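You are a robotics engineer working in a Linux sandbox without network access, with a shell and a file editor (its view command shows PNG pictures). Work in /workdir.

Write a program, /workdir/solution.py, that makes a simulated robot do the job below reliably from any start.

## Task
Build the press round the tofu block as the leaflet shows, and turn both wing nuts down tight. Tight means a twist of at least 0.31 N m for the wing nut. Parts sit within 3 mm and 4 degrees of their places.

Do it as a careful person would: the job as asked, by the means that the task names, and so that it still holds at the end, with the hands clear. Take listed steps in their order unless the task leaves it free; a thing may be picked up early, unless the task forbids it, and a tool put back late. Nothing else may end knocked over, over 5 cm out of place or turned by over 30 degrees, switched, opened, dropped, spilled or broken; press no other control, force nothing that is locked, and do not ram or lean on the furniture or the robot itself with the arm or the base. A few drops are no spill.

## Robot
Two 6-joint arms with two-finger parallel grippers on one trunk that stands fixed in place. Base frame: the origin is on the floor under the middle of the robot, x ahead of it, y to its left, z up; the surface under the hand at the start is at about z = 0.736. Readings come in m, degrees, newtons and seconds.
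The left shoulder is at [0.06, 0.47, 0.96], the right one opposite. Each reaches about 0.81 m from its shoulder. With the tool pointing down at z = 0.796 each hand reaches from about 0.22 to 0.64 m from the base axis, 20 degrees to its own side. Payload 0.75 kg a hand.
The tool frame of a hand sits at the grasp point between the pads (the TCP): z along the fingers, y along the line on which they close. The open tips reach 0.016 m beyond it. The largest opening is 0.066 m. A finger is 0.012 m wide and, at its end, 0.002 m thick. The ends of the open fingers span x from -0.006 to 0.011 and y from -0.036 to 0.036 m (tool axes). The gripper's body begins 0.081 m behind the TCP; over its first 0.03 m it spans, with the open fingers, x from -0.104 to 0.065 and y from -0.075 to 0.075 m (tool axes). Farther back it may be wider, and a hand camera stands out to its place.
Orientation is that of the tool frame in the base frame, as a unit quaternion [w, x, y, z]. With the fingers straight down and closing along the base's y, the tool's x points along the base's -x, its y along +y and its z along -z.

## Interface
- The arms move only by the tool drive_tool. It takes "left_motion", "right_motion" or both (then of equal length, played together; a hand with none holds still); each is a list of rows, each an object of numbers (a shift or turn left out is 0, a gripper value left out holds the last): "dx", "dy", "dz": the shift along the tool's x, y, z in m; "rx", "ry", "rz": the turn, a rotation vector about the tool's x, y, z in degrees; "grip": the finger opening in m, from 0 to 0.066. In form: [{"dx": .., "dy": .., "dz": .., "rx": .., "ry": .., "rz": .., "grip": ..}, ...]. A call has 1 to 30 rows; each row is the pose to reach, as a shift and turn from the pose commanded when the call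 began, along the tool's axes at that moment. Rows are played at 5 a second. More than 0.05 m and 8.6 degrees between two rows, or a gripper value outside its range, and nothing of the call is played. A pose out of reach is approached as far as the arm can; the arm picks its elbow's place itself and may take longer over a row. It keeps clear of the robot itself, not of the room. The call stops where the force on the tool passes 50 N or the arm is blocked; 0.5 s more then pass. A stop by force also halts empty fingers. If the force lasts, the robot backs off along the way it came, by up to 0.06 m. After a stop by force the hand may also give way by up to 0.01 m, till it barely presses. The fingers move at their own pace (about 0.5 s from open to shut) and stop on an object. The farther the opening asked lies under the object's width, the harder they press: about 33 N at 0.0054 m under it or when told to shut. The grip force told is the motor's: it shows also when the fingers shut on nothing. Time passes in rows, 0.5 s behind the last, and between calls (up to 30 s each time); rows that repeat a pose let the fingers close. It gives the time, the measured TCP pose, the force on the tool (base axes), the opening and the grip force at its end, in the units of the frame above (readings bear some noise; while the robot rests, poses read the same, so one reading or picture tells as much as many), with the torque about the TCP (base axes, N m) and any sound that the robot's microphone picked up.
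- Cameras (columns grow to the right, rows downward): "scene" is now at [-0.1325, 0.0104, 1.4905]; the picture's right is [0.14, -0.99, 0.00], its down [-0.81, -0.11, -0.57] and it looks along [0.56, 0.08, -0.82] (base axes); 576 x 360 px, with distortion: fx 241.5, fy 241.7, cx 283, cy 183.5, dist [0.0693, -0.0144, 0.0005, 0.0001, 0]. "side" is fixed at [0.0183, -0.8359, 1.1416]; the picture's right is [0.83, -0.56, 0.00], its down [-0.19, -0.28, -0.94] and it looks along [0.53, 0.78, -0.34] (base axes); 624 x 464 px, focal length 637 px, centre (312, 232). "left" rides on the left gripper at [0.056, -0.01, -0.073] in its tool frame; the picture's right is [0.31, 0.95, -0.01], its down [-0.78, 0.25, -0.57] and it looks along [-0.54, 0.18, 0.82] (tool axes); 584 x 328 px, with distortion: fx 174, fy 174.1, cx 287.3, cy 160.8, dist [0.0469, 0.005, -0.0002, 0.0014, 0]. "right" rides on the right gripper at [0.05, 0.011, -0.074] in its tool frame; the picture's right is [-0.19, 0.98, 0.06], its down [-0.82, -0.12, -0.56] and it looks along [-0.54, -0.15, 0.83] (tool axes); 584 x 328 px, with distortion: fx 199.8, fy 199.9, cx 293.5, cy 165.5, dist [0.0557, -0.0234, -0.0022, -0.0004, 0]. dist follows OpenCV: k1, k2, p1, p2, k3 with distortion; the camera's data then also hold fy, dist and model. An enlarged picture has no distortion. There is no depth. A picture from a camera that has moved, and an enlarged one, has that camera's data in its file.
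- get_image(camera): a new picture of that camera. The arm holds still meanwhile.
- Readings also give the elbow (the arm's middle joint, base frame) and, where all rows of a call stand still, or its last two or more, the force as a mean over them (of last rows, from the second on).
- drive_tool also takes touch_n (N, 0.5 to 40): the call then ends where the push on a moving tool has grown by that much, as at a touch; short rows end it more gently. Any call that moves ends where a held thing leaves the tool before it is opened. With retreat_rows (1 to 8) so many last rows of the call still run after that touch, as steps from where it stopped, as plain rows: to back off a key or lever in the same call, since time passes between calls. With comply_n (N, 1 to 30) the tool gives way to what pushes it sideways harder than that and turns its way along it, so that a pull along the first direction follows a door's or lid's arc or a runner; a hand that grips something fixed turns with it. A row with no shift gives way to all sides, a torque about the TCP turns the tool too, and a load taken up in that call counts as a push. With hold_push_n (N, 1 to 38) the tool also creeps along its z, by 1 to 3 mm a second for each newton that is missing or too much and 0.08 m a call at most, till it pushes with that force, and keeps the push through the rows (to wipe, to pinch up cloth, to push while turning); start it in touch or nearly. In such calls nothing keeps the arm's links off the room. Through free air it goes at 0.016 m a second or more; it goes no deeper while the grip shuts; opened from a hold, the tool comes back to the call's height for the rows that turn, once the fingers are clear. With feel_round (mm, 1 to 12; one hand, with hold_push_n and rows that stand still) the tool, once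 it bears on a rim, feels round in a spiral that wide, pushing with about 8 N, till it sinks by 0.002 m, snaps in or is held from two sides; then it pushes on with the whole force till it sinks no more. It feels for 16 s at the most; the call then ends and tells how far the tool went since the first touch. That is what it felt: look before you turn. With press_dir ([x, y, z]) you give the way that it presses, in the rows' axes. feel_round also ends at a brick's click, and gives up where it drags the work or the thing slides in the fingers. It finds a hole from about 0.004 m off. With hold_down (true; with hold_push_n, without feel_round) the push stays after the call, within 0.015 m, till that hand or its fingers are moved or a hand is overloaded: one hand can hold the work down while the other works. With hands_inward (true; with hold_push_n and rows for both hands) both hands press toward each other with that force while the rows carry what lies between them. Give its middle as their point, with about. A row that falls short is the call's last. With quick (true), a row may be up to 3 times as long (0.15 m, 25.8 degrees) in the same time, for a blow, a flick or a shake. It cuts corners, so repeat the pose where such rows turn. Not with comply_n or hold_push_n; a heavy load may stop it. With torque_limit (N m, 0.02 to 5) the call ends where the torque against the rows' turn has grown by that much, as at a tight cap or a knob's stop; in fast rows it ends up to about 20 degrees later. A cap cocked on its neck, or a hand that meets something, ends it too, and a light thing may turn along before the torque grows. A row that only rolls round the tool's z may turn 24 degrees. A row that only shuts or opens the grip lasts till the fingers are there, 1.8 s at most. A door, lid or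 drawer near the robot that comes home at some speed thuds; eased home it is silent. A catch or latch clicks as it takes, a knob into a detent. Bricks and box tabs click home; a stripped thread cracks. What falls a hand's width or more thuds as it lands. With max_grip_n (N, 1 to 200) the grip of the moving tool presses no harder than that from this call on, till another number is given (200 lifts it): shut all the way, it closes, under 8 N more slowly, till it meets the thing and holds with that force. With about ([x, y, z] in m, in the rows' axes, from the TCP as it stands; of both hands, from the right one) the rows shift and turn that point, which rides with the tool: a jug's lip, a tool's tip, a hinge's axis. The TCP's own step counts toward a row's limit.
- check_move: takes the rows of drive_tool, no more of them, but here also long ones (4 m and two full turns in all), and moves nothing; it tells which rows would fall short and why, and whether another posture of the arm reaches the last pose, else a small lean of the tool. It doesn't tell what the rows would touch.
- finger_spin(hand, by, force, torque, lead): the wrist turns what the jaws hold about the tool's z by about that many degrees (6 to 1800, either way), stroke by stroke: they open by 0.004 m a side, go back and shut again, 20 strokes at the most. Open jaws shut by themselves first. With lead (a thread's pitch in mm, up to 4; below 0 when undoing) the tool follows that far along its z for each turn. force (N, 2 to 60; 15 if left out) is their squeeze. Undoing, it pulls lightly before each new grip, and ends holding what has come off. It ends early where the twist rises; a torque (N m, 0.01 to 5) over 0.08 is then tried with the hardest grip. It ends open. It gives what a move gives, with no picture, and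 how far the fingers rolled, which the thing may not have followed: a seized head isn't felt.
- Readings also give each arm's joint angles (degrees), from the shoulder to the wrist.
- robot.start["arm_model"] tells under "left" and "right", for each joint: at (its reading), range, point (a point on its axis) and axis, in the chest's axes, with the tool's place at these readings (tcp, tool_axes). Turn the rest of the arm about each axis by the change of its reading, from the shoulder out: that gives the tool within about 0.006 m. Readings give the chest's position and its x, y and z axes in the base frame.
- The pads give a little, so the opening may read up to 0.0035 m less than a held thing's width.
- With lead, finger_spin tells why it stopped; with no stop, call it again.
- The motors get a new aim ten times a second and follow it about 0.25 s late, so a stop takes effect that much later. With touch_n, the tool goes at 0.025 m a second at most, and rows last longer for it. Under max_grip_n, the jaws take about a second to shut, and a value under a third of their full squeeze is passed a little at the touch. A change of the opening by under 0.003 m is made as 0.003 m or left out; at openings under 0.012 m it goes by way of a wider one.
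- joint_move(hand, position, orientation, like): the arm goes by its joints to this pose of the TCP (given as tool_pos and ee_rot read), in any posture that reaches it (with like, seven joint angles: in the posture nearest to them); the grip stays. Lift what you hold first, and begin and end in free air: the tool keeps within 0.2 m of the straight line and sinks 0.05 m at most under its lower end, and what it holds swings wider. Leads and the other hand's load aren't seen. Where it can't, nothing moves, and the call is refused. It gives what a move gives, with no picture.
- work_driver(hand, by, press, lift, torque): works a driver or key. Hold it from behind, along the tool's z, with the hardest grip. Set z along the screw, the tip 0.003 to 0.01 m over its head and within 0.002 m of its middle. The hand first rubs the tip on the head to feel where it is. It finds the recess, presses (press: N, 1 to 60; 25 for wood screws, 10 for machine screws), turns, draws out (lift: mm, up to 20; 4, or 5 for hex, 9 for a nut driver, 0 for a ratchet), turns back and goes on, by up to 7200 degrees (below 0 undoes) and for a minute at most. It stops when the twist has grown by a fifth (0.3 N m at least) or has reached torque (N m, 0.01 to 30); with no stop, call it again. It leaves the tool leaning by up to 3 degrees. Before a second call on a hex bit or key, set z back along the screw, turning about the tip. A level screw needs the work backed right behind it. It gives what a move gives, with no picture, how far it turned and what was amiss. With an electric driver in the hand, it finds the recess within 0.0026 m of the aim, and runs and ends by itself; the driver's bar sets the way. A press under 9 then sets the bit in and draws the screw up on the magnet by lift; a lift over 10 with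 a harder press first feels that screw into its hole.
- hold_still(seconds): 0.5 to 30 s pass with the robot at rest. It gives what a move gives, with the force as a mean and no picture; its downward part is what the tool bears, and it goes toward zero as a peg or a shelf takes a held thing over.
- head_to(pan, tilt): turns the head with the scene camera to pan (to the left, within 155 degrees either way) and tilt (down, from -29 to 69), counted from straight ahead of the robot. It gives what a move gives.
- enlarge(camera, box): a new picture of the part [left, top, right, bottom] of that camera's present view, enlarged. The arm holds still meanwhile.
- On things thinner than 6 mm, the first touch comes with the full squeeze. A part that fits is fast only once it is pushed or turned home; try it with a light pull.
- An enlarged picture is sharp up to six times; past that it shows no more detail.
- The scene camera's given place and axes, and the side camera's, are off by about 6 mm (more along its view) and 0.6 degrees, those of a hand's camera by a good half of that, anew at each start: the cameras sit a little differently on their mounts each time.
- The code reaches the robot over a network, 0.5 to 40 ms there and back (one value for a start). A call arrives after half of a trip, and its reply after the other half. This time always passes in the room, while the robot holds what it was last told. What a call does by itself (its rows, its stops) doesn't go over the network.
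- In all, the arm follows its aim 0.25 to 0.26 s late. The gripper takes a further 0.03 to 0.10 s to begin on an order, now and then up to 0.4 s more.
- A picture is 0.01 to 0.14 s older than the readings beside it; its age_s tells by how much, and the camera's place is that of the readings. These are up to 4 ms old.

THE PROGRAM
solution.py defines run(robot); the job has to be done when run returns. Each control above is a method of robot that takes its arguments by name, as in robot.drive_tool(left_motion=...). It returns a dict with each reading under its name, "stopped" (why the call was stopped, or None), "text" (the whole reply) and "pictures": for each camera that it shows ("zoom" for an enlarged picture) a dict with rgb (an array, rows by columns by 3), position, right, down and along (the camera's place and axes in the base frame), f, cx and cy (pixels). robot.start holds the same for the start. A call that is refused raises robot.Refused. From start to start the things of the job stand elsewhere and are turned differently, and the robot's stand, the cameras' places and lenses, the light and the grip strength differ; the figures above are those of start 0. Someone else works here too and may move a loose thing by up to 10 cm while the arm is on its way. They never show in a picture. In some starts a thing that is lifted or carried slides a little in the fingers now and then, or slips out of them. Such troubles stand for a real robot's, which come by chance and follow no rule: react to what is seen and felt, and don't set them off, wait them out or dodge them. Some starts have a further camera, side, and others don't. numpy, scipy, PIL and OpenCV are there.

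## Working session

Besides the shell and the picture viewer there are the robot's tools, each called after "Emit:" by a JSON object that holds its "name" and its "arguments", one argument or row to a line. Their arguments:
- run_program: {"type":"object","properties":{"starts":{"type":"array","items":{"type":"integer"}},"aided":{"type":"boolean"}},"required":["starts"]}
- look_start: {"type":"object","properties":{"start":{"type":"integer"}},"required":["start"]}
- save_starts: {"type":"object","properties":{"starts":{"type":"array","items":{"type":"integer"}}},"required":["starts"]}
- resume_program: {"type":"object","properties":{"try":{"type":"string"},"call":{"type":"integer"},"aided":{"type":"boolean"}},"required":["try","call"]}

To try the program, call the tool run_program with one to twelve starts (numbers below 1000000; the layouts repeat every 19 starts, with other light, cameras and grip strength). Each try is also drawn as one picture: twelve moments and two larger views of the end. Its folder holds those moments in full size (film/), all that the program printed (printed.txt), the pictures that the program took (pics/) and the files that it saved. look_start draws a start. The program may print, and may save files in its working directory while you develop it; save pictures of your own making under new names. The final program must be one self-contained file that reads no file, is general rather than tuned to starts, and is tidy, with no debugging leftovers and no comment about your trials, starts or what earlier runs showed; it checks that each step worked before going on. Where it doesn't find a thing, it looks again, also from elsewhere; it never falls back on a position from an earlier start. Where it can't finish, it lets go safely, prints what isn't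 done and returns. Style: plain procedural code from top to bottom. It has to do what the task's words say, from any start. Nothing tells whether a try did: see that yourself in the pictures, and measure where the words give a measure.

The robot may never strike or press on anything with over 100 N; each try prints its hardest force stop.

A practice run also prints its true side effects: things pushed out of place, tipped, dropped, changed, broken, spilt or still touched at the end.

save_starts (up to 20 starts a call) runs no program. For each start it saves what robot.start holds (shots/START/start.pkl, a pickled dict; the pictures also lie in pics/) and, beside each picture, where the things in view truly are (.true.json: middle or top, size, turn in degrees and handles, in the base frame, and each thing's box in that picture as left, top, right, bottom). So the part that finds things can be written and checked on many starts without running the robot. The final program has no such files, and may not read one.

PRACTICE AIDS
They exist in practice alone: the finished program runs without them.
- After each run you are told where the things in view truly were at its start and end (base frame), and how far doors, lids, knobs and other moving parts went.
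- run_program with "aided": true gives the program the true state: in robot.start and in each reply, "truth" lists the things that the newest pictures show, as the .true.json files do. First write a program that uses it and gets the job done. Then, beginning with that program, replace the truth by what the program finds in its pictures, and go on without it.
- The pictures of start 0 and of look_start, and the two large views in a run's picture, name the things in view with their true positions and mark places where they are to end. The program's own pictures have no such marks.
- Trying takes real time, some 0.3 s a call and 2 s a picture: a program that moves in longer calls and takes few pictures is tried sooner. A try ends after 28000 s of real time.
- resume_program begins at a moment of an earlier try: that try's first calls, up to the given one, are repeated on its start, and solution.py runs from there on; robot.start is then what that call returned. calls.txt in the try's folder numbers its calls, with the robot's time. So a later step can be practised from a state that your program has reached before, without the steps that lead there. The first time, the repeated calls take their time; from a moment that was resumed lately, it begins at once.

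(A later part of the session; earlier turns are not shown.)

```bash
cd /workdir; cat src/h_plan.py
```

```text
# ---------------------------------------------------------------- choosing grips and ways

# Ways to pinch a part, in mm: turns of the closing line, width, places along and across that line, heights of the
# fingertips, top of the faces.
PINCHES = {"tofu": [([0], 50, 0, (0, 10, 20, 32, 44), (12, 18, 24), 38)],
           "dish": [([90], 3, 71, (0, 12, 24), (6, 7.5), 12), ([0], 3, 39, (0, 28, 56), (6, 7.5), 12)],
           "narrow side": [([0], 12, 0, (0, 20, 40, 52), (7, 11), 20), ([90], 11.25, 79.4, (0,), (12.5, 14), 20)],
           "wide end": [([0], 12, 0, (0, 10, 20, 47), (26, 32), 40)],
           "wide side": [([0], 12, 0, (0, 20, 40, 52), (25, 30, 32), 40)],
           "narrow end": [([0], 12, 0, (0, 10, 20, 47), (7, 11), 20)],
           "plate": [([0], 24, 0, (0, 14, 27), (17, 22, 25), 33)],
           "bar": [([0], 28, 0, (0, 20, 45, 80, 108), (5, 9, 12), 18)],
           "collar": [(range(0, 180, 15), 21, 0, (0,), (4, 6), 10)],
           "nut": [([-20, 0, 20], 16, 0, (0,), (4, 6), 10), ([90], WING_SPAN, 0, (0,), (9,), 20),
                   ([0], WING, 0, (15, 17), (11,), 19)]}
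# Ways to pinch a part that has fallen over, from any side: closing line, width, and x, y and z of the middle.
FALLEN_PINCHES = {"tofu": [(Y, 50, (0,), 0, (20,)), (Z, 40, (0,), 10, (20,))],
                  "narrow side": [(X, 11.25, (79.4,), 0, (15, 16.5)), (Y, 12, (0, 40), 0, (10,)),
                                  (Z, 20, (0, 40), 0, (10,))],
                  "wide end": [(X, 11.25, (47.4,), 0, (3.5, 5, 35, 36.5)), (Y, 12, (0, 20), 0, (10, 30)),
                               (Z, 40, (0, 20), 0, (20,))],
                  "wide side": [(X, 11.25, (79.4,), 0, (3.5, 5, 35, 36.5)), (Y, 12, (0, 40), 0, (10, 30)),
                                (Z, 40, (0, 40), 0, (20,))],
                  "narrow end": [(Y, 12, (20,), 0, (10,)), (Z, 20, (18,), 0, (10,))],
                  "plate": [(Y, 55, (0, 20), 0, (6,)), (Y, 24, (0, 20), 0, (23,)), (Z, 12, (0, 20), 19, (6,))],
                  "bar": [(Y, 28, (0, 45), 0, (9,)), (Z, 18, (0, 45), 5, (9,))],
                  "collar": [(X, 21, (0,), 0, (5,)), (Z, 10, (0,), 0, (5,))],
                  "nut": [(X, WING_SPAN, (0,), 0, (11.5, 14))]}
# By how many degrees a part may lean when it is let go, and still come to stand.
RIGHTING = {"tofu": 46, "narrow side": 12, "wide end": 7, "wide side": 7, "narrow end": 12, "plate": 55, "bar": 50,
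            "collar": 50, "nut": 38}
TILTS, LEANS = (0, 12, 24, 34, 42, 48), (0, 7, 15, 22, 29, 36, 42)
SAFE_OFFSET = {"tofu": 12, "plate": 25}
FINGERTIP = np.r_[2.7, 0, TIP] * MM


def both_signs(values):
    return sorted({sign * value for value in values for sign in (-1, 1)})


def combinations(*choices):
    return np.array(list(itertools.product(*choices)), float).T


def pinch_poses(tips, spin, tilt, lean, flip):
    """Tool poses with the fingertips at these points, tilted about the closing line and leaning across it."""
    poses = np.tile(np.eye(4), (len(spin), 1, 1))
    poses[:, :3, :3] = (Rotation.from_euler("ZYX", np.c_[spin, 180 + tilt, lean] * DEG)
                        * Rotation.from_rotvec(np.outer(flip * DEG, Z))).as_matrix()
    poses[:, :3, 3] = tips
    return poses @ shift(-FINGERTIP)


def fallen(part):
    return part["pose"][2, 2] < 0.9


def slant_costs(tools):
    slant = np.arccos(np.clip(-tools[..., 2, 2], -1, 1)) / DEG
    return np.where(slant < 52, 0.3 * (slant / 45) ** 2 + 2 * ramp(slant, 40, 52) ** 2, np.inf)


def upright_grips(part, spins, width, aside, places, heights, top):
    """Grips from above on a standing part. A board that is pinched askew settles square."""
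    kind, size, safe = part["kind"], part["shape"]["size"], SAFE_OFFSET.get(part["kind"], 45)
    side, place, tilt, lean, spin, height, flip = combinations(
        *(both_signs(values) for values in ((aside,), places, TILTS, LEANS if len(places) > 1 else (0,))),
        spins, heights, (0, 180))
    tips = Rotation.from_rotvec(np.outer(spin * DEG, Z)).apply(np.c_[place, side, height]) * size
    depth = top - height - width / 2 * abs(np.tan(lean * DEG)) * np.cos(tilt * DEG) + 5 * abs(np.sin(tilt * DEG))
    cost = (0.6 * (tilt / 45) ** 2 + (lean / 10) ** 2 + np.minimum((place / safe) ** 2, 1.5)
            + 0.05 * (height - heights[0]) + np.where(depth > 1, 6 * ramp(depth, 6, 1) ** 2, np.inf))
    balanced = (abs(place) < 1.2 * safe) & (kind != "dish") & ((lean == 0) | (kind != "tofu"))
    coaxial = shift(X * FINGERTIP * (width == WING_SPAN))
    return dict(pose=pinch_poses(tips, spin, tilt, lean, flip) @ coaxial,
                settled=pinch_poses(tips, spin, tilt, lean * (width not in (BOARD, WING)), flip) @ coaxial,
                placing=(tilt == 0) & (width == WING_SPAN) if kind == "nut" else balanced & (abs(lean) < 10),
                balanced=balanced, width=width * size + 0 * cost, depth=depth * size, cost=cost)


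def fallen_grips(part, line, width, places, aside, heights):
    size = part["shape"]["size"]
    *middle, tilt, lean, beyond, flip = combinations(
        both_signs(places), both_signs([aside]), heights, range(0, 360, 5), [0] if line[0] else both_signs(LEANS[::2]),
        (0, 2, 4), (0, 180))
    poses = turn(np.cross(Y, line) * 90 * DEG) @ pinch_poses(0, 0 * tilt, tilt, lean, flip)
    poses[:, :3, 3] += (np.transpose(middle) + poses[:, :3, 2] * (beyond - width * abs(lean) / 120)[:, None]) * size
    cost = slant_costs(part["pose"] @ poses) + 0.1 * (4 - beyond) + abs(middle[0]) / 150 + (lean / 12) ** 2
    return dict(pose=poses, settled=poses, placing=cost < 0, balanced=lean == 0, width=np.full(len(cost), width * size),
                depth=np.full(len(cost), 0.01), cost=cost)


def grips_on(cell, part):
    """Poses of the tool in the part's frame, with their widths and costs. One that has failed before costs more."""
    pinches, maker = (FALLEN_PINCHES, fallen_grips) if fallen(part) else (PINCHES, upright_grips)
    families = [maker(part, *pinch) for pinch in pinches[part["kind"]]]
    grips = {name: np.concatenate([family[name] for family in families]) for name in families[0]}
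    return ranked(grips, sum(0.6 * (abs(grips["pose"] - pose).max((1, 2)) < 0.05)
                             for kind, pose in cell["failed grips"] if kind == part["kind"]))


def subset(grips, which):
    return {name: values[which] for name, values in grips.items()}


def ranked(grips, extra):
    """The grips with that much more cost, the cheapest first and without those that can't be."""
    costs = grips["cost"] + extra
    return subset(dict(grips, cost=costs), np.argsort(costs)[:np.isfinite(costs).sum()])


def obstacles(cell, *but):
    """What a hand has to keep clear of. Guards keep it well off the tofu's top and out from under the bar."""
    guards = [dict(shape=cell["shapes"][part["kind"] + " guard"], pose=part["pose"])
              for part in cell["built"] if part["kind"] in ("tofu", "bar") and not among(part, but)]
    return [body for body in cell["parts"] + cell["fixtures"] if not among(body, but)] + guards


def reach_costs(arm, poses):
    joints = joints_for(arm, poses)
    costs = (ramp(joints[..., 2], 55 * DEG, 26 * DEG) ** 2 + ramp(joints[..., 4], 35 * DEG, 14 * DEG) ** 2
             + ramp(abs(joints[..., 5]), 150 * DEG, 168 * DEG) + 0.5 * ramp(joints[..., 1], 66 * DEG, 69 * DEG))
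    return np.where(within_limits(joints), costs, np.inf)


def room_costs(arm, poses, openings, bodies, wanted):
    """What it costs that the hand has less than the wanted room; room under the fingertips counts threefold."""
    rooms = np.zeros(len(poses))
    for opening in np.unique(openings):
        own = poses[openings == opening]
        shape = gripper_shape(min(opening, OPEN), arm["mount"][:3, 3])
        room = gaps(shape, own, bodies, wanted)
        tight = (room > 0) & (room < wanted)
        room[tight] = np.minimum(3 * room[tight], gaps(shape, shift(Z * 4 * MM) @ own[tight], bodies, wanted))
        rooms[openings == opening] = np.minimum(room, 3 * (lowest(shape, own) - TABLE))
    return np.where(rooms > 0, 4 * ramp(rooms, wanted, 0) ** 2, np.inf)


def hand_costs(arm, poses, openings, bodies, wanted, hover=HOVER):
    """How hard it is for the arm to come down to these poses with the wanted room round its hand; inf if it can't."""
    costs = np.maximum(reach_costs(arm, poses), reach_costs(arm, shift(Z * hover) @ poses))
    reached = np.isfinite(costs)
    costs[reached] += room_costs(arm, poses[reached], np.broadcast_to(openings, costs.shape)[reached], bodies, wanted)
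    return costs


def openings_for(widths):
    return np.clip(widths + np.c_[[26, 16, 8]] * MM, 0.013, OPEN)


def pick_options(cell, arm, part, grips):
    """The grips by which the arm can take the part, each with its opening, the best first."""
    bodies = obstacles(cell, part) if part["kind"] == "dish" else obstacles(cell)
    openings = openings_for(grips["width"])
    costs = np.array([hand_costs(arm, part["pose"] @ grips["pose"], opening, bodies, 7 * MM) for opening in openings])
    return ranked(dict(grips, opening=np.choose(costs.argmin(0), openings)), costs.min(0))


def place_costs(cell, arm, part, aims, tools, widths):
    """For each aim (a pose for the part, and how far above it must hover) and grip, how hard it is to get there."""
    return np.array([hand_costs(arm, aim["pose"] @ tools, widths + 4 * MM, obstacles(cell, part), 5 * MM, aim["hover"])
                     for aim in aims])


def placing_grips(cell, arm, part, aims, grips):
    """The grips by which the arm can put the part in, the best first. It may swing a little between the fingers."""
    grips = subset(grips, grips["placing"])
    tools, firsts, same = np.unique(grips["settled"], axis=0, return_index=True, return_inverse=True)
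    costs = [place_costs(cell, arm, part, aims, tools @ turn(Y * swing * DEG, FINGERTIP), grips["width"][firsts]).min(0)
             for swing in (0, -3, 3)]
    return ranked(grips, (costs[0] + np.isinf(costs[1:]).sum(0))[same.ravel()])


def rest_options(arm, part, tools, widths):
    """Ways to leave the part on the table, and what each costs with each grip. Under 10, it comes to stand.

    A narrow end that lies flat can only be stood up by way of its end; what is upside down is first tipped over.
    """
    kind, shares = part["kind"], np.linspace(0, 1, 5)
    rests = [(0, RIGHTING[kind] * share + over, 1.5 * share ** 2)
             for share in shares for over in {0, -180 * (kind in REVERSIBLE)}]
    rests += [(90, 0, 10)] * (kind == "narrow end") + [(0, 90, 20), (0, 125, 30), (0, 140, 30)]
    pitch, roll, cost = np.r_[rests, np.multiply(rests, [-1, -1, 1])].T
    poses = lying_poses(part["shape"], np.c_[np.zeros((len(cost), 4)), pitch, roll] * DEG)
    return poses, cost[:, None] + [slant_costs(pose @ tools) + room_costs(arm, pose @ tools, widths + 0.01, [], 7 * MM)
                                   for pose in poses]


def righting_grips(arm, part, grips):
    """The grips that bring a fallen part nearest to standing, the best first."""
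    grips = subset(grips, grips["balanced"])
    costs = rest_options(arm, part, grips["pose"], grips["width"])[1].min(0)
    costs -= (costs + room_costs(arm, part["pose"] @ grips["pose"], grips["width"] + 0.01, [part], MM)).min(initial=99)
    return ranked(grips, np.where(costs < 6, costs.clip(0), np.inf))


def free_motions(cell, group, keep_clear=()):
    """Motions over the table that would leave these parts at a free spot."""
    origin = group[0]["pose"][:3, 3]
    places = np.mgrid[0.28:0.66:0.025, -0.55:0.56:0.025, 0:1].reshape(3, -1).T + Z * origin[2]
    turns = [turn(Z * yaw * DEG, origin) for yaw in range(-90, 91, 15)]
    places = places[np.linalg.norm(places - origin, axis=1) < (0.75 if group[0]["kind"] == "nut" else 0.3)]
    motions = np.array([shift(place - origin) @ yaw for place in places for yaw in turns])
    for part in group:
        spots = motions @ part["pose"]
        far = (spots[:, 0, :3] @ part["shape"]["corners"].T).max(1) + spots[:, 0, 3]
        motions = motions[(far < 0.68) & (gaps(part["shape"], spots, obstacles(cell, *group) + list(keep_clear)) > 0.02)]
    return motions


def slide_track(origin, motions):
    """The motions on the way to these, for a slide in which the origin goes straight."""
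    start = shift(origin)
    return np.array([[twist(whole * share, origin) for share in np.linspace(0, 1, 9)[1:]]
                     for whole in (difference(start, motion @ start) for motion in motions)]).reshape(-1, 8, 4, 4)


def staging_plan(cell, group, motions, onward):
    """The best way to give the parts one of these motions by the last of them; onward is what each motion costs."""
    best, part = dict(cost=np.inf), group[-1]
    origin, others = group[0]["pose"][:3, 3], obstacles(cell, *group)
    shifts = (motions @ np.r_[origin, 1])[:, :3] - origin
    costs = onward + 3 * np.linalg.norm(shifts, axis=1) + 0.5 * (1 - motions[:, 0, 0])
    good = np.argsort(costs)[:600]
    tracks, costs = slide_track(origin, motions[good]) @ part["pose"], costs[good]
    room = gaps(part["shape"], tracks.reshape(-1, 4, 4), others).reshape(-1, 8)
    slides = room.min(1, initial=1) > min(8 * MM, gaps(part["shape"], [part["pose"]], others)[0])
    for arm in cell["arms"] if len(good) else []:
        options = pick_options(cell, arm, part, grips_on(cell, part))
        for grip in (subset(options, number) for number in range(min(len(options["cost"]), 80))):
            tools = tracks @ [between(grip["pose"], grip["settled"], share) for share in np.linspace(0, 1, 9)[1:]]
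            totals = grip["cost"] + costs + np.where(slides, 0, 0.7 if grip["balanced"] else np.inf)
            few = np.argsort(totals + reach_costs(arm, tools[:, -1]))[:8]
            if totals[few].min() < best["cost"]:
                on_way = hand_costs(arm, tools[few].reshape(-1, 4, 4), grip["opening"], others, 7 * MM).reshape(-1, 8)
                sliding_too = slides[few] & (on_way.max(1) < on_way[:, -1] + 1 + grip["cost"])
                totals = grip["cost"] + costs[few] + np.where(
                    sliding_too, on_way.max(1), on_way[:, -1] + (0.7 if grip["balanced"] else np.inf))
                if totals.min() < best["cost"]:
                    best = dict(cost=totals.min(), arm=arm, part=part, grip=grip, group=group,
                                slide=sliding_too[totals.argmin()], tools=tools[few[totals.argmin()]],
                                spot=tracks[few[totals.argmin()], -1])
    return best


def with_dish(cell, part):
    """The part, and its dish if it lies on one."""
    return [part] + [dish for dish in parts_of(cell, "dish")
                     if part["kind"] == "tofu" and length(centre_of(dish) - centre_of(part)) < 0.04]


def retake_costs(arm, part, grips, motions, others):
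    """For each motion of the part, how hard it would be afterwards to take it by the best of these grips."""
    result = np.full(len(motions), np.inf)
    for number in range(min(len(grips["cost"]), 12)):
        tool, openings = part["pose"] @ grips["pose"][number], openings_for(grips["width"][number])[:, 0]
        cost = grips["cost"][number] + room_costs(arm, np.array([tool] * 3), openings, [part], 7 * MM).min()
        open_yet = result > cost + reach_costs(arm, motions @ tool) + 0.3
        result[open_yet] = np.minimum(result[open_yet],
                                      cost + hand_costs(arm, motions[open_yet] @ tool, openings[0], others, 0.015))
    return result


def plan_transfer(cell, part, aims):
    """How to take the part: to one of its aims or to stand it up, or first to a spot where it can be gripped better."""
    group, grips = with_dish(cell, part), grips_on(cell, part)
    placings = [(arm, righting_grips(arm, part, grips) if fallen(part) else placing_grips(cell, arm, part, aims, grips))
                for arm in cell["arms"]]
    plans = [dict(cost=np.inf)]
    for arm, placing in placings:
        options = pick_options(cell, arm, part, placing)
        plans += [dict(cost=cost, arm=arm, part=part, grip=subset(options, 0)) for cost in options["cost"][:1]]
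    detour = 2 if part["kind"] == "tofu" else 1.2
    if cheapest(plans)["cost"] > detour:
        motions = free_motions(cell, group)
        onward = [retake_costs(arm, part, placing, motions, obstacles(cell, *group)) for arm, placing in placings]
        plans.append(staging_plan(cell, group, motions, detour + np.min(onward, 0)))
        if cheapest(plans)["cost"] > 8:
            above = motions @ shift(part["pose"][:3, 3] + Z * HOVER) @ turn(Y * np.pi)
            onward = np.min([reach_costs(arm, above) for arm in cell["arms"]], 0)
            onward[np.linalg.norm((above - part["pose"])[:, :2, 3], axis=1) < 0.05] = np.inf
            plans.append(staging_plan(cell, group, motions, 8 + onward))
            plans += [drag_plan(cell, hard) for hard in group if hard["kind"] != "tofu"]
    return cheapest(plans)


def touch_poses(arm, spot, beyond=0):
    """Tool poses, reaching out from the shoulder, in which the shut fingers lie on that spot and so many mm beyond."""
    bearing = np.arctan2(*(spot - arm["shoulder"])[1::-1]) / DEG
    spin, tilt, flip = combinations(bearing + np.r_[-25, 0, 25], (10, 18, 25, 32, 39, 45, 52, 58), (0, 180))
    poses = pinch_poses(spot, spin, -tilt, 0 * tilt, flip) @ shift(Z * beyond * MM)
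    poses[:, :3, 3] += poses[:, :3, 0] * np.where(poses[:, 2:3, 0] > 0, 5 + 0.37 * beyond, -5 - 0.2 * beyond) * MM
    return poses


def drag_plan(cell, part):
    """How to draw a part nearer without tipping it, with the shut fingers laid over a far edge of its top."""
    plans, others, shape = [], obstacles(cell, part), part["shape"]
    normals = unit(shape["face1"] + shape["face2"]) @ part["pose"][:3, :3].T
    edges = carry_points(part["pose"], shape["core"]) + shape["radius"][:, None] * normals
    feet = edges[edges[:, 2] < edges[:, 2].min() + MM]
    for arm in cell["arms"]:
        inward = unit((arm["shoulder"] - centre_of(part)) * [1, 1, 0])
        steadiness = ((feet @ inward).max() - edges @ inward) / (edges[:, 2] - feet[0, 2] + 2 * MM)
        merits = normals @ (Z - inward) * (shape["trust"] == 1) * ramp(steadiness, 0.3, 1.1)
        spots = edges[merits >= 0.93 * merits.max()]
        for spot, aside in itertools.product(spots[len(spots) // 28::len(spots) // 14 + 1], (-30, 0, 30)):
            tools = touch_poses(arm, spot, 9)
            motion = shift(carry_points(turn(Z * aside * DEG), 0.06 * inward))
            costs = (hand_costs(arm, shift(Z * 6 * MM) @ tools, 0.0, others + [part], 4 * MM, 0.01)
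                     + hand_costs(arm, motion @ tools, 0.0, others, 7 * MM, 0.015)) / 2
            costs += 9 + 3 * tools[:, 2, 2] + 0.3 * tools[:, 2, 0] + abs(aside) / 40
            costs += 4 * ramp(gaps(shape, [motion @ part["pose"]], others), 0.015, 0)
            plans.append(dict(cost=costs.min(), arm=arm, part=part, tool=tools[costs.argmin()], drag=motion))
    return cheapest(plans)


def cheapest(plans):
    return min(plans, key=lambda plan: plan["cost"], default=dict(cost=np.inf))


def raised(arm, joints, level):
    """The joints with the tool lifted to that height over the table, drawn in where the reach needs it."""
    pose = shift(Z * max(0, TABLE + level - true_pose(arm, joints)[2, 3])) @ arm_frames(arm, joints)[-1]
    wrist = carry_points(pose, -HAND * Z) - arm["shoulder"]
    excess = max(0, length(wrist[:2]) - np.sqrt(0.601 ** 2 - wrist[2] ** 2))
    return np.clip(solve_joints(arm, shift(-unit(wrist * [1, 1, 0]) * excess) @ pose), LOWEST, HIGHEST)


def clear_path(cell, arm, goal):
    """The lowest way to these joints on which the hand and its load keep clear of everything."""
    hand = gripper_shape(max(arm["opening"], arm["grip"]), arm["mount"][:3, 3])
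    loads = [(hand, np.eye(4))] + ([(arm["held"]["shape"], arm["hold"])] if arm["held"] else [])
    bodies = obstacles(cell, arm["held"])
    for level in np.arange(0.03, 0.31, 0.03):
        path = [raised(arm, arm["joints"], level), raised(arm, goal, level), goal]
        poses = np.array([true_pose(arm, joints) for joints in np.linspace(path[0], path[1], 30)])
        if all(min(gaps(shape, poses @ hold, bodies).min(), lowest(shape, poses @ hold).min() - TABLE) > 0.014
               for shape, hold in loads):
            break
    return path


def travel(cell, arm, goal):
    follow(cell, [(arm, clear_path(cell, arm, goal))], 0.02 if arm["held"] else 0.03)
    forget_error(arm, LOCAL)


def parked_joints(arm):
    return solve_joints(arm, shift((0.26, 0.62 * np.sign(arm["shoulder"][1]), TABLE + 0.28)) @ turn(Y * np.pi))


def park(cell, *but):
    """Takes the arms out of the head's view and out of each other's way."""
    for arm in cell["arms"]:
        if not among(arm, but) and length(arm["joints"] - parked_joints(arm)) > 10 * DEG:
            travel(cell, arm, parked_joints(arm))
```

```bash
cd /workdir; cat src/i_steps.py src/j_base.py
```

```text
# ---------------------------------------------------------------- taking a part and setting it down

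def grip_force(part):
    return 9 if part["kind"] == "tofu" else 200


def part_ends(part):
    return np.array([-X, X]) * 0.8 * part["shape"]["corners"][:, 0].max()


def load_ends(arm):
    return carry_points(arm["hold"], part_ends(arm["held"]))


def see_load(cell, arm, factor=1):
    """Sees how the load sits in the fingers now; factor widens the search. Tells whether it was seen."""
    part, tool = arm["held"], hand_pose(arm)
    if part["kind"] == "tofu":
        part["shape"] = finished(tofu_shape(np.clip(arm["opening"] / cell["size"], 40, 50)), cell["size"])
    part["pose"] = tool @ arm["hold"]
    spread = factor * np.r_[1.5 * MM, 0.5 * MM, 1.5 * MM, 1 * DEG, 2.5 * DEG, 0.7 * DEG]
    seen = arm["opening"] > 1.5 * MM and look(cell, arm, part, spread, tool[:3, :3], carry_points(tool, Z * 0.012))
    arm["hold"] = inverse(hand_pose(arm)) @ part["pose"]
    return seen


def look_at_lying(cell, arm, part):
    """Sees where a part lies. Its turn doesn't show if it is round, and is then left as it was."""
    before, shape = dict(part), part["shape"]
    spread, axes = np.r_[3 * MM, 3 * MM, 0, 0, 0, 3 * DEG], part["pose"][:3, :3]
    if axes[2, 2] < 1 - 1e-9:
        spread = np.r_[1, 1, 1, 1 / shape["top"], 1 / shape["span"], 1 / shape["span"]] * 1.5 * MM
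    if not look(cell, arm, part, spread, axes):
        raise Failed(f"the {part['kind']} is not where it was")
    if part["kind"] == "collar":
        part["pose"] = part["pose"] @ turn(Z * yaw_of(inverse(part["pose"]) @ before["pose"]))
    if length(centre_of(part) - centre_of(before)) > 0.01:
        raise Failed(f"the {part['kind']} has been moved")


def close_round(cell, arm, part, grip, force):
    """Comes down from above the part and shuts the fingers on it."""
    goal, tips = part["pose"] @ grip["pose"], FINGERTIP + np.array([-Y, Y]) * grip["opening"] / 2
    for tolerance in (2.8 * MM, 4 * MM):
        line_up(cell, arm, shift(Z * min(grip["depth"] + 8 * MM, HOVER - 3 * MM)) @ goal, tips, 1.5 * MM)
        step_to(cell, arm, shift(Z * 5 * MM) @ goal, tips)
        sink(cell, arm, goal, tips, 1.2 * MM)
        centre(cell, arm, goal, tips, 1.2 * MM, 0.5)
        miss = difference(hand_pose(arm), goal)
        if length(miss[:3]) < tolerance:
            break
    else:
        raise Failed(f"the fingers did not get round the {part['kind']}")
    set_grip(cell, arm, 0, force)
    print('   pick miss', miss / U6, 'opening', arm["opening"] / MM, 'of', grip["width"] / MM)
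    if arm["opening"] < 0.8 * grip["width"] - 4 * MM:
        raise Failed(f"the fingers missed the {part['kind']}")
    arm.update(held=part, hold=inverse(hand_pose(arm)) @ part["pose"], taken_from=part["pose"])


def take_hold(cell, arm, part, grip, force):
    park(cell, arm)
    arm["grip"], cell["last grips"] = grip["opening"], [(part, grip["pose"])]
    travel(cell, arm, joints_for(arm, shift(Z * HOVER) @ part["pose"] @ grip["pose"]))
    look_at_lying(cell, arm, part)
    if not len(pick_options(cell, arm, part, subset(grip, None))["cost"]):
        raise Failed(f"the {part['kind']} has shifted")
    close_round(cell, arm, part, grip, force)


def check_load(cell, arm, factor=1):
    """Looks at the load, and fails if it has slid so far that the fingers barely have it."""
    if not see_load(cell, arm, factor):
        raise Failed(f"the {arm['held']['kind']} is not seen in the fingers")
    if carry_points(arm["taken_from"] @ inverse(arm["hold"]), FINGERTIP)[2] > arm["shallowest"]:
        raise Failed(f"the {arm['held']['kind']} has slid in the fingers")


def pick_up(cell, arm, part, grip):
    take_hold(cell, arm, part, grip, grip_force(part))
    arm["hold"] = inverse(grip["settled"]) @ grip["pose"] @ arm["hold"]
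    arm["shallowest"] = carry_points(part["pose"] @ grip["pose"], FINGERTIP)[2] + 0.5 * grip["depth"] + 2 * MM
    rise(cell, arm)
    forget_error(arm, LOCAL, 3)
    check_load(cell, arm, 2)


def let_go(cell, arm, hover=HOVER):
    """Stops pressing, opens the fingers as far as there is room, and draws them off along their faces."""
    part, pose = arm["held"], hand_pose(arm)
    slack = np.minimum(arm["command"], arm["joints"] + leads(arm, arm["joints"]).mean(0))
    play(cell, [(arm, [np.where(np.arange(6) == 1, slack, arm["command"])])])
    if part:
        part.update(pose=pose @ arm["hold"], shape=cell["shapes"].get(part["kind"], part["shape"]))
    openings = np.clip(arm["opening"] + np.r_[9, 26, 16, 12, 7] * MM, 0.013, OPEN)
    set_grip(cell, arm, openings[room_costs(arm, np.array([pose] * 5), openings, obstacles(cell), 0.012).argmin()])
    arm["held"] = None
    print('      opened', arm['opening'] / MM)
    move_straight(cell, arm, shift(hover * (Z - pose[2, 1] * pose[:3, 1])) @ pose, 5 * MM)
    forget_error(arm, LOCAL, 3)


def set_down(cell, arm, spot):
    travel(cell, arm, np.clip(joints_for(arm, shift(Z * HOVER) @ spot @ inverse(arm["hold"])), LOWEST, HIGHEST))
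    see_load(cell, arm, 2)
    goal, ends = spot @ inverse(arm["hold"]), load_ends(arm)
    line_up(cell, arm, shift(Z * 8 * MM) @ goal, ends, 2 * MM)
    sink(cell, arm, goal, ends, 0)
    let_go(cell, arm)


def free_spot(cell, arm, near):
    """Where to leave the load near that pose, the tofu on its dish, and whether it comes to stand there."""
    part, tool, best = arm["held"], inverse(arm["hold"]), (np.inf, arm["taken_from"], False)
    rests, extras = rest_options(arm, part, tool[None], np.array([arm["opening"]]))
    for (extra, rest), yaw in itertools.product(sorted(zip(extras[:, 0], rests), key=lambda pair: pair[0]), (0, np.pi)):
        if extra + 2 < best[0]:
            part["pose"] = level_pose(np.r_[near[:2, 3], 0], yaw_of(near) + yaw) @ rest
            on_dish = [dish["pose"] @ level_pose(Z * (DISH_FLOOR * MM - TABLE), yaw) @ rest
                       for dish in parts_of(cell, "dish") if part["kind"] == "tofu"]
            spots = np.reshape(on_dish + list(free_motions(cell, [part]) @ part["pose"]), (-1, 4, 4))
            costs = extra + hand_costs(arm, spots @ tool, arm["opening"] + 0.02, obstacles(cell, part), 7 * MM)
            costs[1:] += 20 * len(on_dish)
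            costs += np.linalg.norm((spots - near)[:, :2, ::3], axis=1) @ [0.3, 3] * (10 if near[2, 2] > 0.9 else 1)
            best = min([best] + [(cost, spot, extra < 10) for cost, spot in zip(costs, spots)], key=lambda one: one[0])
    print('   spot', best[0], best[2], (best[1][:3, 3] - Z * TABLE) / MM, Rotation.from_matrix(best[1][:3, :3]).as_euler('ZYX') / DEG)
    return best[1:]


def put_away(cell, arm, near):
    part = arm["held"]
    spot, stands = free_spot(cell, arm, near)
    set_down(cell, arm, spot)
    if stands:
        spot = level_pose(np.r_[spot[:2, 3], lowest(part["shape"], spot)], yaw_of(spot))
    part["pose"] = shift((centre_of(part) - centre_of(dict(part, pose=spot))) * [1, 1, 0]) @ spot


def stage(cell, plan):
    """Slides or carries a part to another spot on the table."""
    arm, part, grip, spot = plan["arm"], plan["part"], plan["grip"], plan["spot"]
    if plan["slide"]:
        take_hold(cell, arm, part, grip, min(grip_force(part), 20))
        part.setdefault("home", part["pose"])
        offsets = [inverse(part["pose"]) @ other["pose"] for other in plan["group"]]
        follow(cell, [(arm, joints_for(arm, shift(Z * MM) @ plan["tools"]))], 6 * MM, False)
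        let_go(cell, arm)
        set_poses(plan["group"], twist(difference(spot, part["pose"]) * [1, 1, 0, 0, 0, 1], spot[:3, 3]) @ spot @ offsets)
    else:
        pick_up(cell, arm, part, grip)
        put_away(cell, arm, spot)
    review(cell)


def press_on(cell, arm, part, tool):
    """Presses the shut fingertips on the part, in that pose of the tool."""
    park(cell, arm)
    arm["grip"], touch = 0.0, inverse(part["pose"]) @ tool
    cell["last grips"] = [(part, touch)]
    travel(cell, arm, joints_for(arm, shift(Z * 0.015) @ tool))
    look_at_lying(cell, arm, part)
    goal = part["pose"] @ touch
    line_up(cell, arm, shift(Z * 7 * MM) @ goal, [FINGERTIP], 1.5 * MM)
    sink(cell, arm, goal, [FINGERTIP], -2 * MM)
    step_to(cell, arm, hand_pose(arm), [FINGERTIP], False, 0.027 * length((goal[:3, 3] - arm["shoulder"])[:2]) ** 2)
    print('   pressing', difference(goal, hand_pose(arm)) / U6, cell['robot'].last[arm['side'] + '_contact_force'])


def drag(cell, plan):
    arm, part = plan["arm"], plan["part"]
    press_on(cell, arm, part, plan["tool"])
    path = straight_path(arm, plan["drag"] @ hand_pose(arm))
    follow(cell, [(arm, path + np.eye(6)[1] * 1.2 * DEG)], 4 * MM, False)
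    part["pose"] = plan["drag"] @ part["pose"]
    rise(cell, arm)
    review(cell)

# ---------------------------------------------------------------- bringing the base within reach

def rod_grip(cell, arm, poses):
    """The best grip low on the nearer rod for taking the base through these poses, and its cost."""
    base = cell["base"]
    end = np.sign(base["pose"][:3, 0] @ Y * arm["shoulder"][1])
    grips = pinch_poses(np.r_[end * ROD_X, 0, 45] * cell["size"],
                        *combinations(range(0, 360, 10), (25, 35, 45, 52), [0], (0, 180))) @ shift(Z * 8 * MM)
    costs = sum(hand_costs(arm, pose @ grips, 0.036, obstacles(cell, base) + [dict(base, pose=pose)], 0.012)
                for pose in poses)
    return grips[costs.argmin()], costs.min()


def base_track(cell, goal):
    return np.array([between(cell["base"]["pose"], goal, share) for share in np.linspace(0, 1, 9)])


def best_stand(cell):
    """Where both arms reach over the base best, with the fewest parts in the way there."""
    base, options = cell["base"], []
    yaw = np.sign(yaw_of(base["pose"])) * 90 * DEG
    for y in np.arange(-0.07, 0.011, 0.005):
        track = base_track(cell, level_pose(cell["front"] + (0.126, y, 0), yaw))
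        blockers = [part for part in cell["parts"][1:] if gaps(base["shape"], track[1:], [part]).min() < 8 * MM]
        options.append((len(blockers) + 30 * abs(y + 0.035), track, blockers))
    return min(options, key=lambda option: option[0])[1:]


def pull_base(cell):
    base = cell["base"]
    track, blockers = best_stand(cell)
    for part in blockers:
        group = with_dish(cell, part)
        motions = free_motions(cell, group, [dict(base, pose=pose) for pose in track])
        plan = staging_plan(cell, group, motions, 0)
        print('ASIDE', part['kind'], plan['cost'])
        if not np.isfinite(plan["cost"]):
            raise Failed(f"the {part['kind']} is in the base's way")
        stage(cell, plan)
    grips = []
    for arm in cell["arms"]:
        grip, cost = rod_grip(cell, arm, track[::2])
        if not np.isfinite(cost):
            raise Failed("the rods can't be reached")
        grips.append(grip)
        arm["grip"] = 0.036
        travel(cell, arm, joints_for(arm, shift(Z * HOVER) @ base["pose"] @ grip))
        if not look(cell, arm, base, [3 * MM, 3 * MM, 0, 0, 0, 2 * DEG]):
            raise Failed("the base is not where it was")
        move_straight(cell, arm, base["pose"] @ grip, 8 * MM)
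        set_grip(cell, arm, 0, 15)
    follow(cell, [(arm, joints_for(arm, track[1:] @ grip)) for arm, grip in zip(cell["arms"], grips)], 6 * MM, False)
    for arm, grip in zip(cell["arms"], grips):
        print(difference(hand_pose(arm), track[-1] @ grip) / U6)
    base["pose"] = shift(np.mean([difference(track[-1] @ grip, hand_pose(arm))[:3] * [1, 1, 0]
                                  for arm, grip in zip(cell["arms"], grips)], 0)) @ track[-1]
    for arm in cell["arms"]:
        set_grip(cell, arm, 0.036)
        rise(cell, arm)
    if not look(cell, cell["arms"][1], base, [6 * MM, 6 * MM, 0, 0, 0, 3 * DEG]):
        raise Failed("the base did not follow")
    cell["pulled"] = True
```

```bash
cd /workdir; cat src/k_build.py
```

```text
# ---------------------------------------------------------------- building the press

# In the leaflet's order: a part's places on the base (x, y, z in mm, and its turn), how far above them it starts to
# engage, and the boards that it has to line up with.
STEPS = {"tofu": ([(0, 0, BED, 0)], 0, ()),
         "narrow side": ([(0, y, DECK, 0) for y in (-SIDE_Y, SIDE_Y)], 0, ()),
         "wide end": ([(x, 0, DECK, 90) for x in (-END_X, END_X)], 20, ("narrow side",)),
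         "wide side": ([(0, y, DECK + 20, 0) for y in (-SIDE_Y, SIDE_Y)], 20, ("wide end",)),
         "narrow end": ([(x, 0, DECK + 40, 90) for x in (-END_X, END_X)], 20, ("wide side",)),
         "plate": ([(0, 0, BED + TOFU, 0)], 18, ("wide side", "narrow end")),
         "bar": ([(0, 0, BED + TOFU + PLATE, 0)], 40, ()),
         "collar": ([(x, 0, BED + TOFU + PLATE + BAR, 0) for x in (-ROD_X, ROD_X)], 22, ()),
         "nut": ([(x, 0, BED + TOFU + PLATE + BAR + COLLAR, 0) for x in (-ROD_X, ROD_X)], 12, ())}
TOLERANCES = {"tofu": 1.8 * MM, "narrow side": 1.3 * MM, "wide end": 2 * MM}


def free_places(cell, kind):
    return [place for place in STEPS[kind][0] if all(part["place"] != place for part in cell["built"])]


def place_pose(cell, place):
    return cell["base"]["pose"] @ level_pose(np.array(place[:3]) * cell["size"], place[3] * DEG)


def seat_pose(cell, kind, place):
    """Where a part is lowered. This follows the boards that are there; the first boards land clear of the bed."""
    seat = shift(outward(cell, place) * 2 * MM * (kind == "narrow side")) @ place_pose(cell, place)
    posts = carry_points(cell["base"]["pose"], np.array(box_corners((-END_X, -SIDE_Y, 0), (END_X, SIDE_Y, 0))[::2])
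                         * cell["size"]) * [1, 1, 0] + Z * seat[2, 3]
    rates, moves = [], []
    for board in (part for part in cell["built"] if part["kind"] in STEPS[kind][2]):
        own = place_pose(cell, board["place"])
        motion = twist(offset_from(board["pose"], own), own[:3, 3])
        for post in posts:
            on_board, on_seat = (abs(carry_points(inverse(pose), post)[1]) < 5 * MM for pose in (own, seat))
            if on_board and (on_seat or kind == "plate"):
                rates.append(np.c_[X, Y, np.cross(Z, post - seat[:3, 3])][:2])
                moves.append((carry_points(motion, post) - post)[:2])
    if rates:
        x, y, yaw = np.linalg.lstsq(np.concatenate(rates), np.concatenate(moves))[0]
        seat = twist(np.r_[x, y, 0, 0, 0, yaw], seat[:3, 3]) @ seat
    return seat


def aims_for(cell, kind):
    """The ways in which a part may be put into a free place, each with a cost."""
    turns = [turn(Z * yaw * DEG) for yaw in range(0, 360, {"collar": 90, "nut": 30}.get(kind, 180))]
    return [dict(place=place, turn=yaw, pose=place_pose(cell, place) @ yaw, hover=approach(cell, kind, place)[0, 2])
            for place in free_places(cell, kind) for yaw in turns]


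def outward(cell, place):
    return cell["base"]["pose"][:3, :3] @ unit(np.r_[place[:2], 0])


def approach(cell, kind, place):
    """The shifts from a seat at which a part stops on its way in. The lowest boards come down wide of the tofu."""
    entry = STEPS[kind][1]
    stops = [(52, 9), (entry + 10, 4)] if place[2] == DECK else [(entry + 18, 0), (entry + 9, 0)]
    return np.array(stops + [(entry + 3, 0)]) @ [Z, outward(cell, place)] * cell["size"]


def lower_into(cell, arm, pose, height):
    """Lowers the load to that height over the pose. Where it catches, it is rubbed round, lifted and tried again.

    A wide end is not rubbed, as that would roll the loose boards under it over.
    """
    goal, ends = pose @ inverse(arm["hold"]), load_ends(arm)
    aim = goal
    for offset in np.r_[np.zeros((3, 3)), ring_ways(4)[[0, 2, 1, 3]] * 1.2 * MM, [0 * Z]]:
        caught = sink(cell, arm, aim, ends, height + 0.5 * MM)
        if caught < height + 2.5 * MM:
            return True
        steer(cell, arm, goal, ends, 0, 1.2 * MM * (arm["held"]["kind"] != "wide end"))
        print('      rub', difference(goal, hand_pose(arm)) / U6)
        if height_over(arm, goal, ends) > caught - 1.5 * MM:
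            aim = shift(offset) @ goal
            line_up(cell, arm, shift(Z * (caught + 2.5 * MM)) @ aim, ends, 0.8 * MM, False)
    return False


def best_aim(cell, arm, width):
    part = arm["held"]
    aims = aims_for(cell, part["kind"])
    costs = place_costs(cell, arm, part, aims, inverse(arm["hold"])[None], width)[:, 0]
    if not np.isfinite(costs.min()):
        raise Failed(f"the {part['kind']} sits badly in the fingers")
    if part["kind"] == "nut":
        costs += [0.5 * joints_for(arm, aim["pose"] @ inverse(arm["hold"]))[5] for aim in aims]
    print('   aim', aims[costs.argmin()]['place'], costs.min())
    return aims[costs.argmin()]


def bring_over(cell, arm, aim, stops):
    """Takes the load to one stop over its seat after the other, by sight."""
    for stop in stops:
        check_load(cell, arm)
        seat = seat_pose(cell, arm["held"]["kind"], aim["place"]) @ aim["turn"]
        line_up(cell, arm, shift(stop) @ seat @ inverse(arm["hold"]), load_ends(arm),
                0.7 * MM + 0.15 * length(stop - stops[-1]))
    return seat


def press_view(cell):
    return scene_view(cell, carry_points(cell["base"]["pose"], 1.1 * cell["base"]["shape"]["corners"]))


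def check_seat(cell, arm, part):
    """Checks that the part sits down in its place. Where the hand's camera doubts that, the head's one decides."""
    seen = look(cell, arm, part, np.r_[[1.5 * MM] * 3, 2 * DEG, DEG, DEG], part["pose"][:3, :3])
    seat = turned_like(place_pose(cell, part["place"]), part["pose"])
    offset = difference(seat, part["pose"])
    print('   PLACED', part["kind"], offset / U6)
    if seen and carry_points(part["pose"], part_ends(part))[:, 2].max() < seat[2, 3] + 3 * MM and length(offset[:3]) < 0.015:
        part["pose"] = twist(offset * [1, 1, 0, 0, 0, 1], seat[:3, 3]) @ seat
        return
    park(cell)
    doubted, part["pose"] = part["pose"], seat
    if not refit(cell, [press_view(cell)], [part], MM, DEG) or part["match"] < 0.85 or astray(cell, part) > 2.5 * MM:
        part["pose"] = doubted
        raise Failed(f"the {part['kind']} does not sit down in its place")


def settle(cell, arm, place):
    """Slides the load, which rests on its seat, exactly into its place and lets go."""
    part = arm["held"]
    if part["kind"] in TOLERANCES and see_load(cell, arm):
        goal = turned_like(place_pose(cell, place), part["pose"]) @ inverse(arm["hold"])
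        if abs(level_misses(arm, goal, load_ends(arm))).max() > 3.5 * MM:
            step_to(cell, arm, goal, load_ends(arm), False)
        centre(cell, arm, goal, load_ends(arm), 0.45 * TOLERANCES[part["kind"]], 1)
    let_go(cell, arm, 0.055)
    part["place"] = place
    check_seat(cell, arm, part)


def seat_part(cell, arm, aim, seat):
    """Lowers the load into the seat, draws it to the true place once it has engaged, and sets it down there."""
    if STEPS[arm["held"]["kind"]][2]:
        if not lower_into(cell, arm, seat, 5.5 * MM):
            return False
        seat = place_pose(cell, aim["place"]) @ aim["turn"]
        centre(cell, arm, seat @ inverse(arm["hold"]), load_ends(arm), 1.2 * MM, 0.5)
    if not lower_into(cell, arm, seat, 0):
        return False
    settle(cell, arm, aim["place"])
    return True


def put_in(cell, arm, grip):
    part = arm["held"]
    aim = best_aim(cell, arm, grip["width"])
    stops = approach(cell, part["kind"], aim["place"])
    travel(cell, arm, joints_for(arm, shift(stops[0]) @ aim["pose"] @ inverse(arm["hold"])))
    for _ in range(3 if part["kind"] == "nut" else 2):
        seat = bring_over(cell, arm, aim, stops[1:])
        if start_nut(cell, arm, aim) if part["kind"] == "nut" else seat_part(cell, arm, aim, seat):
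            cell["built"].append(part)
            return
    raise Failed(f"the {part['kind']} does not go into its place")


def astray(cell, part):
    """How far the farther end of a built part is from its place."""
    seat, ends = turned_like(place_pose(cell, part["place"]), part["pose"]), part_ends(part)
    return np.linalg.norm(carry_points(part["pose"], ends) - carry_points(seat, ends), axis=1).max()


def unbuild(cell, part):
    """Counts the part and all that rests on it as not built. Tells whether that can be, which a nut on top forbids."""
    later = list(STEPS)[list(STEPS).index(part["kind"]) + 1:]
    on_top = [other for other in cell["built"] if other["kind"] in later
              and (part["kind"] != "collar" or other["place"][0] == part["place"][0])]
    free = all(other["kind"] != "nut" for other in on_top)
    cell["built"] = [other for other in cell["built"] if not (free and among(other, on_top + [part]))]
    return free


def inspect(cell):
    """Measures the press part by part, with the arms away. A part that has left its place is looked for."""
    park(cell)
    views, press = [press_view(cell)], press_parts(cell)
    if not refit(cell, views, press, 2 * MM, 1.5 * DEG):
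        raise Failed("the press is not where it was")
    fit(views, press, [sliding(part, 0.7 * MM, 0.6 * DEG) for part in press], loose_parts(cell))
    for part in [part for part in cell["built"][::-1] if part["match"] < 0.8 and part["seen"] > 40]:
        faint = part["match"] < 0.5 and part["kind"] != "nut"
        print('  DOUBT', part['kind'], part['match'], part['seen'])
        if not refit(cell, views, [part], 2 * MM, 1.5 * DEG) and faint and unbuild(cell, part):
            forget_part(cell, part)
            raise Failed(f"the {part['kind']} has left its place")


def best_grip(cell, part, which):
    """The best plan for taking the part where it is by a grip with that property."""
    grips, plans = grips_on(cell, part), []
    for arm in cell["arms"]:
        options = pick_options(cell, arm, part, subset(grips, grips[which]))
        plans += [dict(cost=cost, arm=arm, grip=subset(options, 0)) for cost in options["cost"][:1]]
    return cheapest(plans)


def straighten(cell):
    """Measures the press, and sets right the lowest parts for as long as nothing holds them in their places."""
    for lap in range(4):
        inspect(cell)
        print('  INSPECT', *['%s %.2f %s' % (p['kind'][::7], p['match'], (offset_from(p['pose'], place_pose(cell, p['place'])) / U6)[[0, 1, 5]]) for p in cell['built']])
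        movable = cell["built"][:3] if len(cell["built"]) < 5 else cell["built"][:1] * (len(cell["built"]) == 5)
        strays = [part for part in movable if astray(cell, part) > TOLERANCES[part["kind"]] * (1 + 0.2 * lap)]
        plan = best_grip(cell, strays[0], "placing") if strays else dict(cost=np.inf)
        if not np.isfinite(plan["cost"]):
            return
        print('ADJUST', strays[0]['kind'], '%.1f' % plan['cost'], plan['arm']['side'], gd(plan['grip']))
        take_hold(cell, plan["arm"], strays[0], plan["grip"], grip_force(strays[0]))
        settle(cell, plan["arm"], strays[0]["place"])


def clear_press(cell):
    """Takes off whatever lies on the press without being in a place, from the top down."""
    for part in sorted(loose_parts(cell), key=lambda part: -centre_of(part)[2]):
        if centre_of(part)[2] > TABLE + DECK * MM and gaps(part["shape"], [part["pose"]], press_parts(cell))[0] < 0.025:
            plan = best_grip(cell, part, "balanced")
            if not np.isfinite(plan["cost"]):
                raise Failed(f"the {part['kind']} can't be taken off the press")
            print('CLEAR', part['kind'], '%.1f' % plan['cost'], plan['arm']['side'], gd(plan['grip']))
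            pick_up(cell, plan["arm"], part, plan["grip"])
            put_away(cell, plan["arm"], part["pose"])


def build_in(cell, kind):
    clear_press(cell)
    straighten(cell)
    park(cell)
    cell["press view"] = press_view(cell)
    for _ in range(7):
        aims = aims_for(cell, kind)
        plan = cheapest(plan_transfer(cell, part, aims) for part in parts_of(cell, kind) if not among(part, cell["built"]))
        if not np.isfinite(plan["cost"]):
            raise Failed(f"no hand can take the {kind} where it is")
        print('PLAN', plan['part']['kind'], '%.1f' % plan['cost'], plan['arm']['side'], gd(plan['grip']) if 'grip' in plan else 'DRAG', (plan['slide'], difference(plan['part']['pose'], plan['spot']) / U6) if 'spot' in plan else '')
        if "drag" in plan:
            drag(cell, plan)
        elif "spot" in plan:
            stage(cell, plan)
        elif fallen(plan["part"]):
            stage(cell, dict(plan, spot=plan["part"]["pose"], slide=False))
        else:
            pick_up(cell, plan["arm"], plan["part"], plan["grip"])
            put_in(cell, plan["arm"], plan["grip"])
            return
    raise Failed(f"the {kind} could not be brought within reach")
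```

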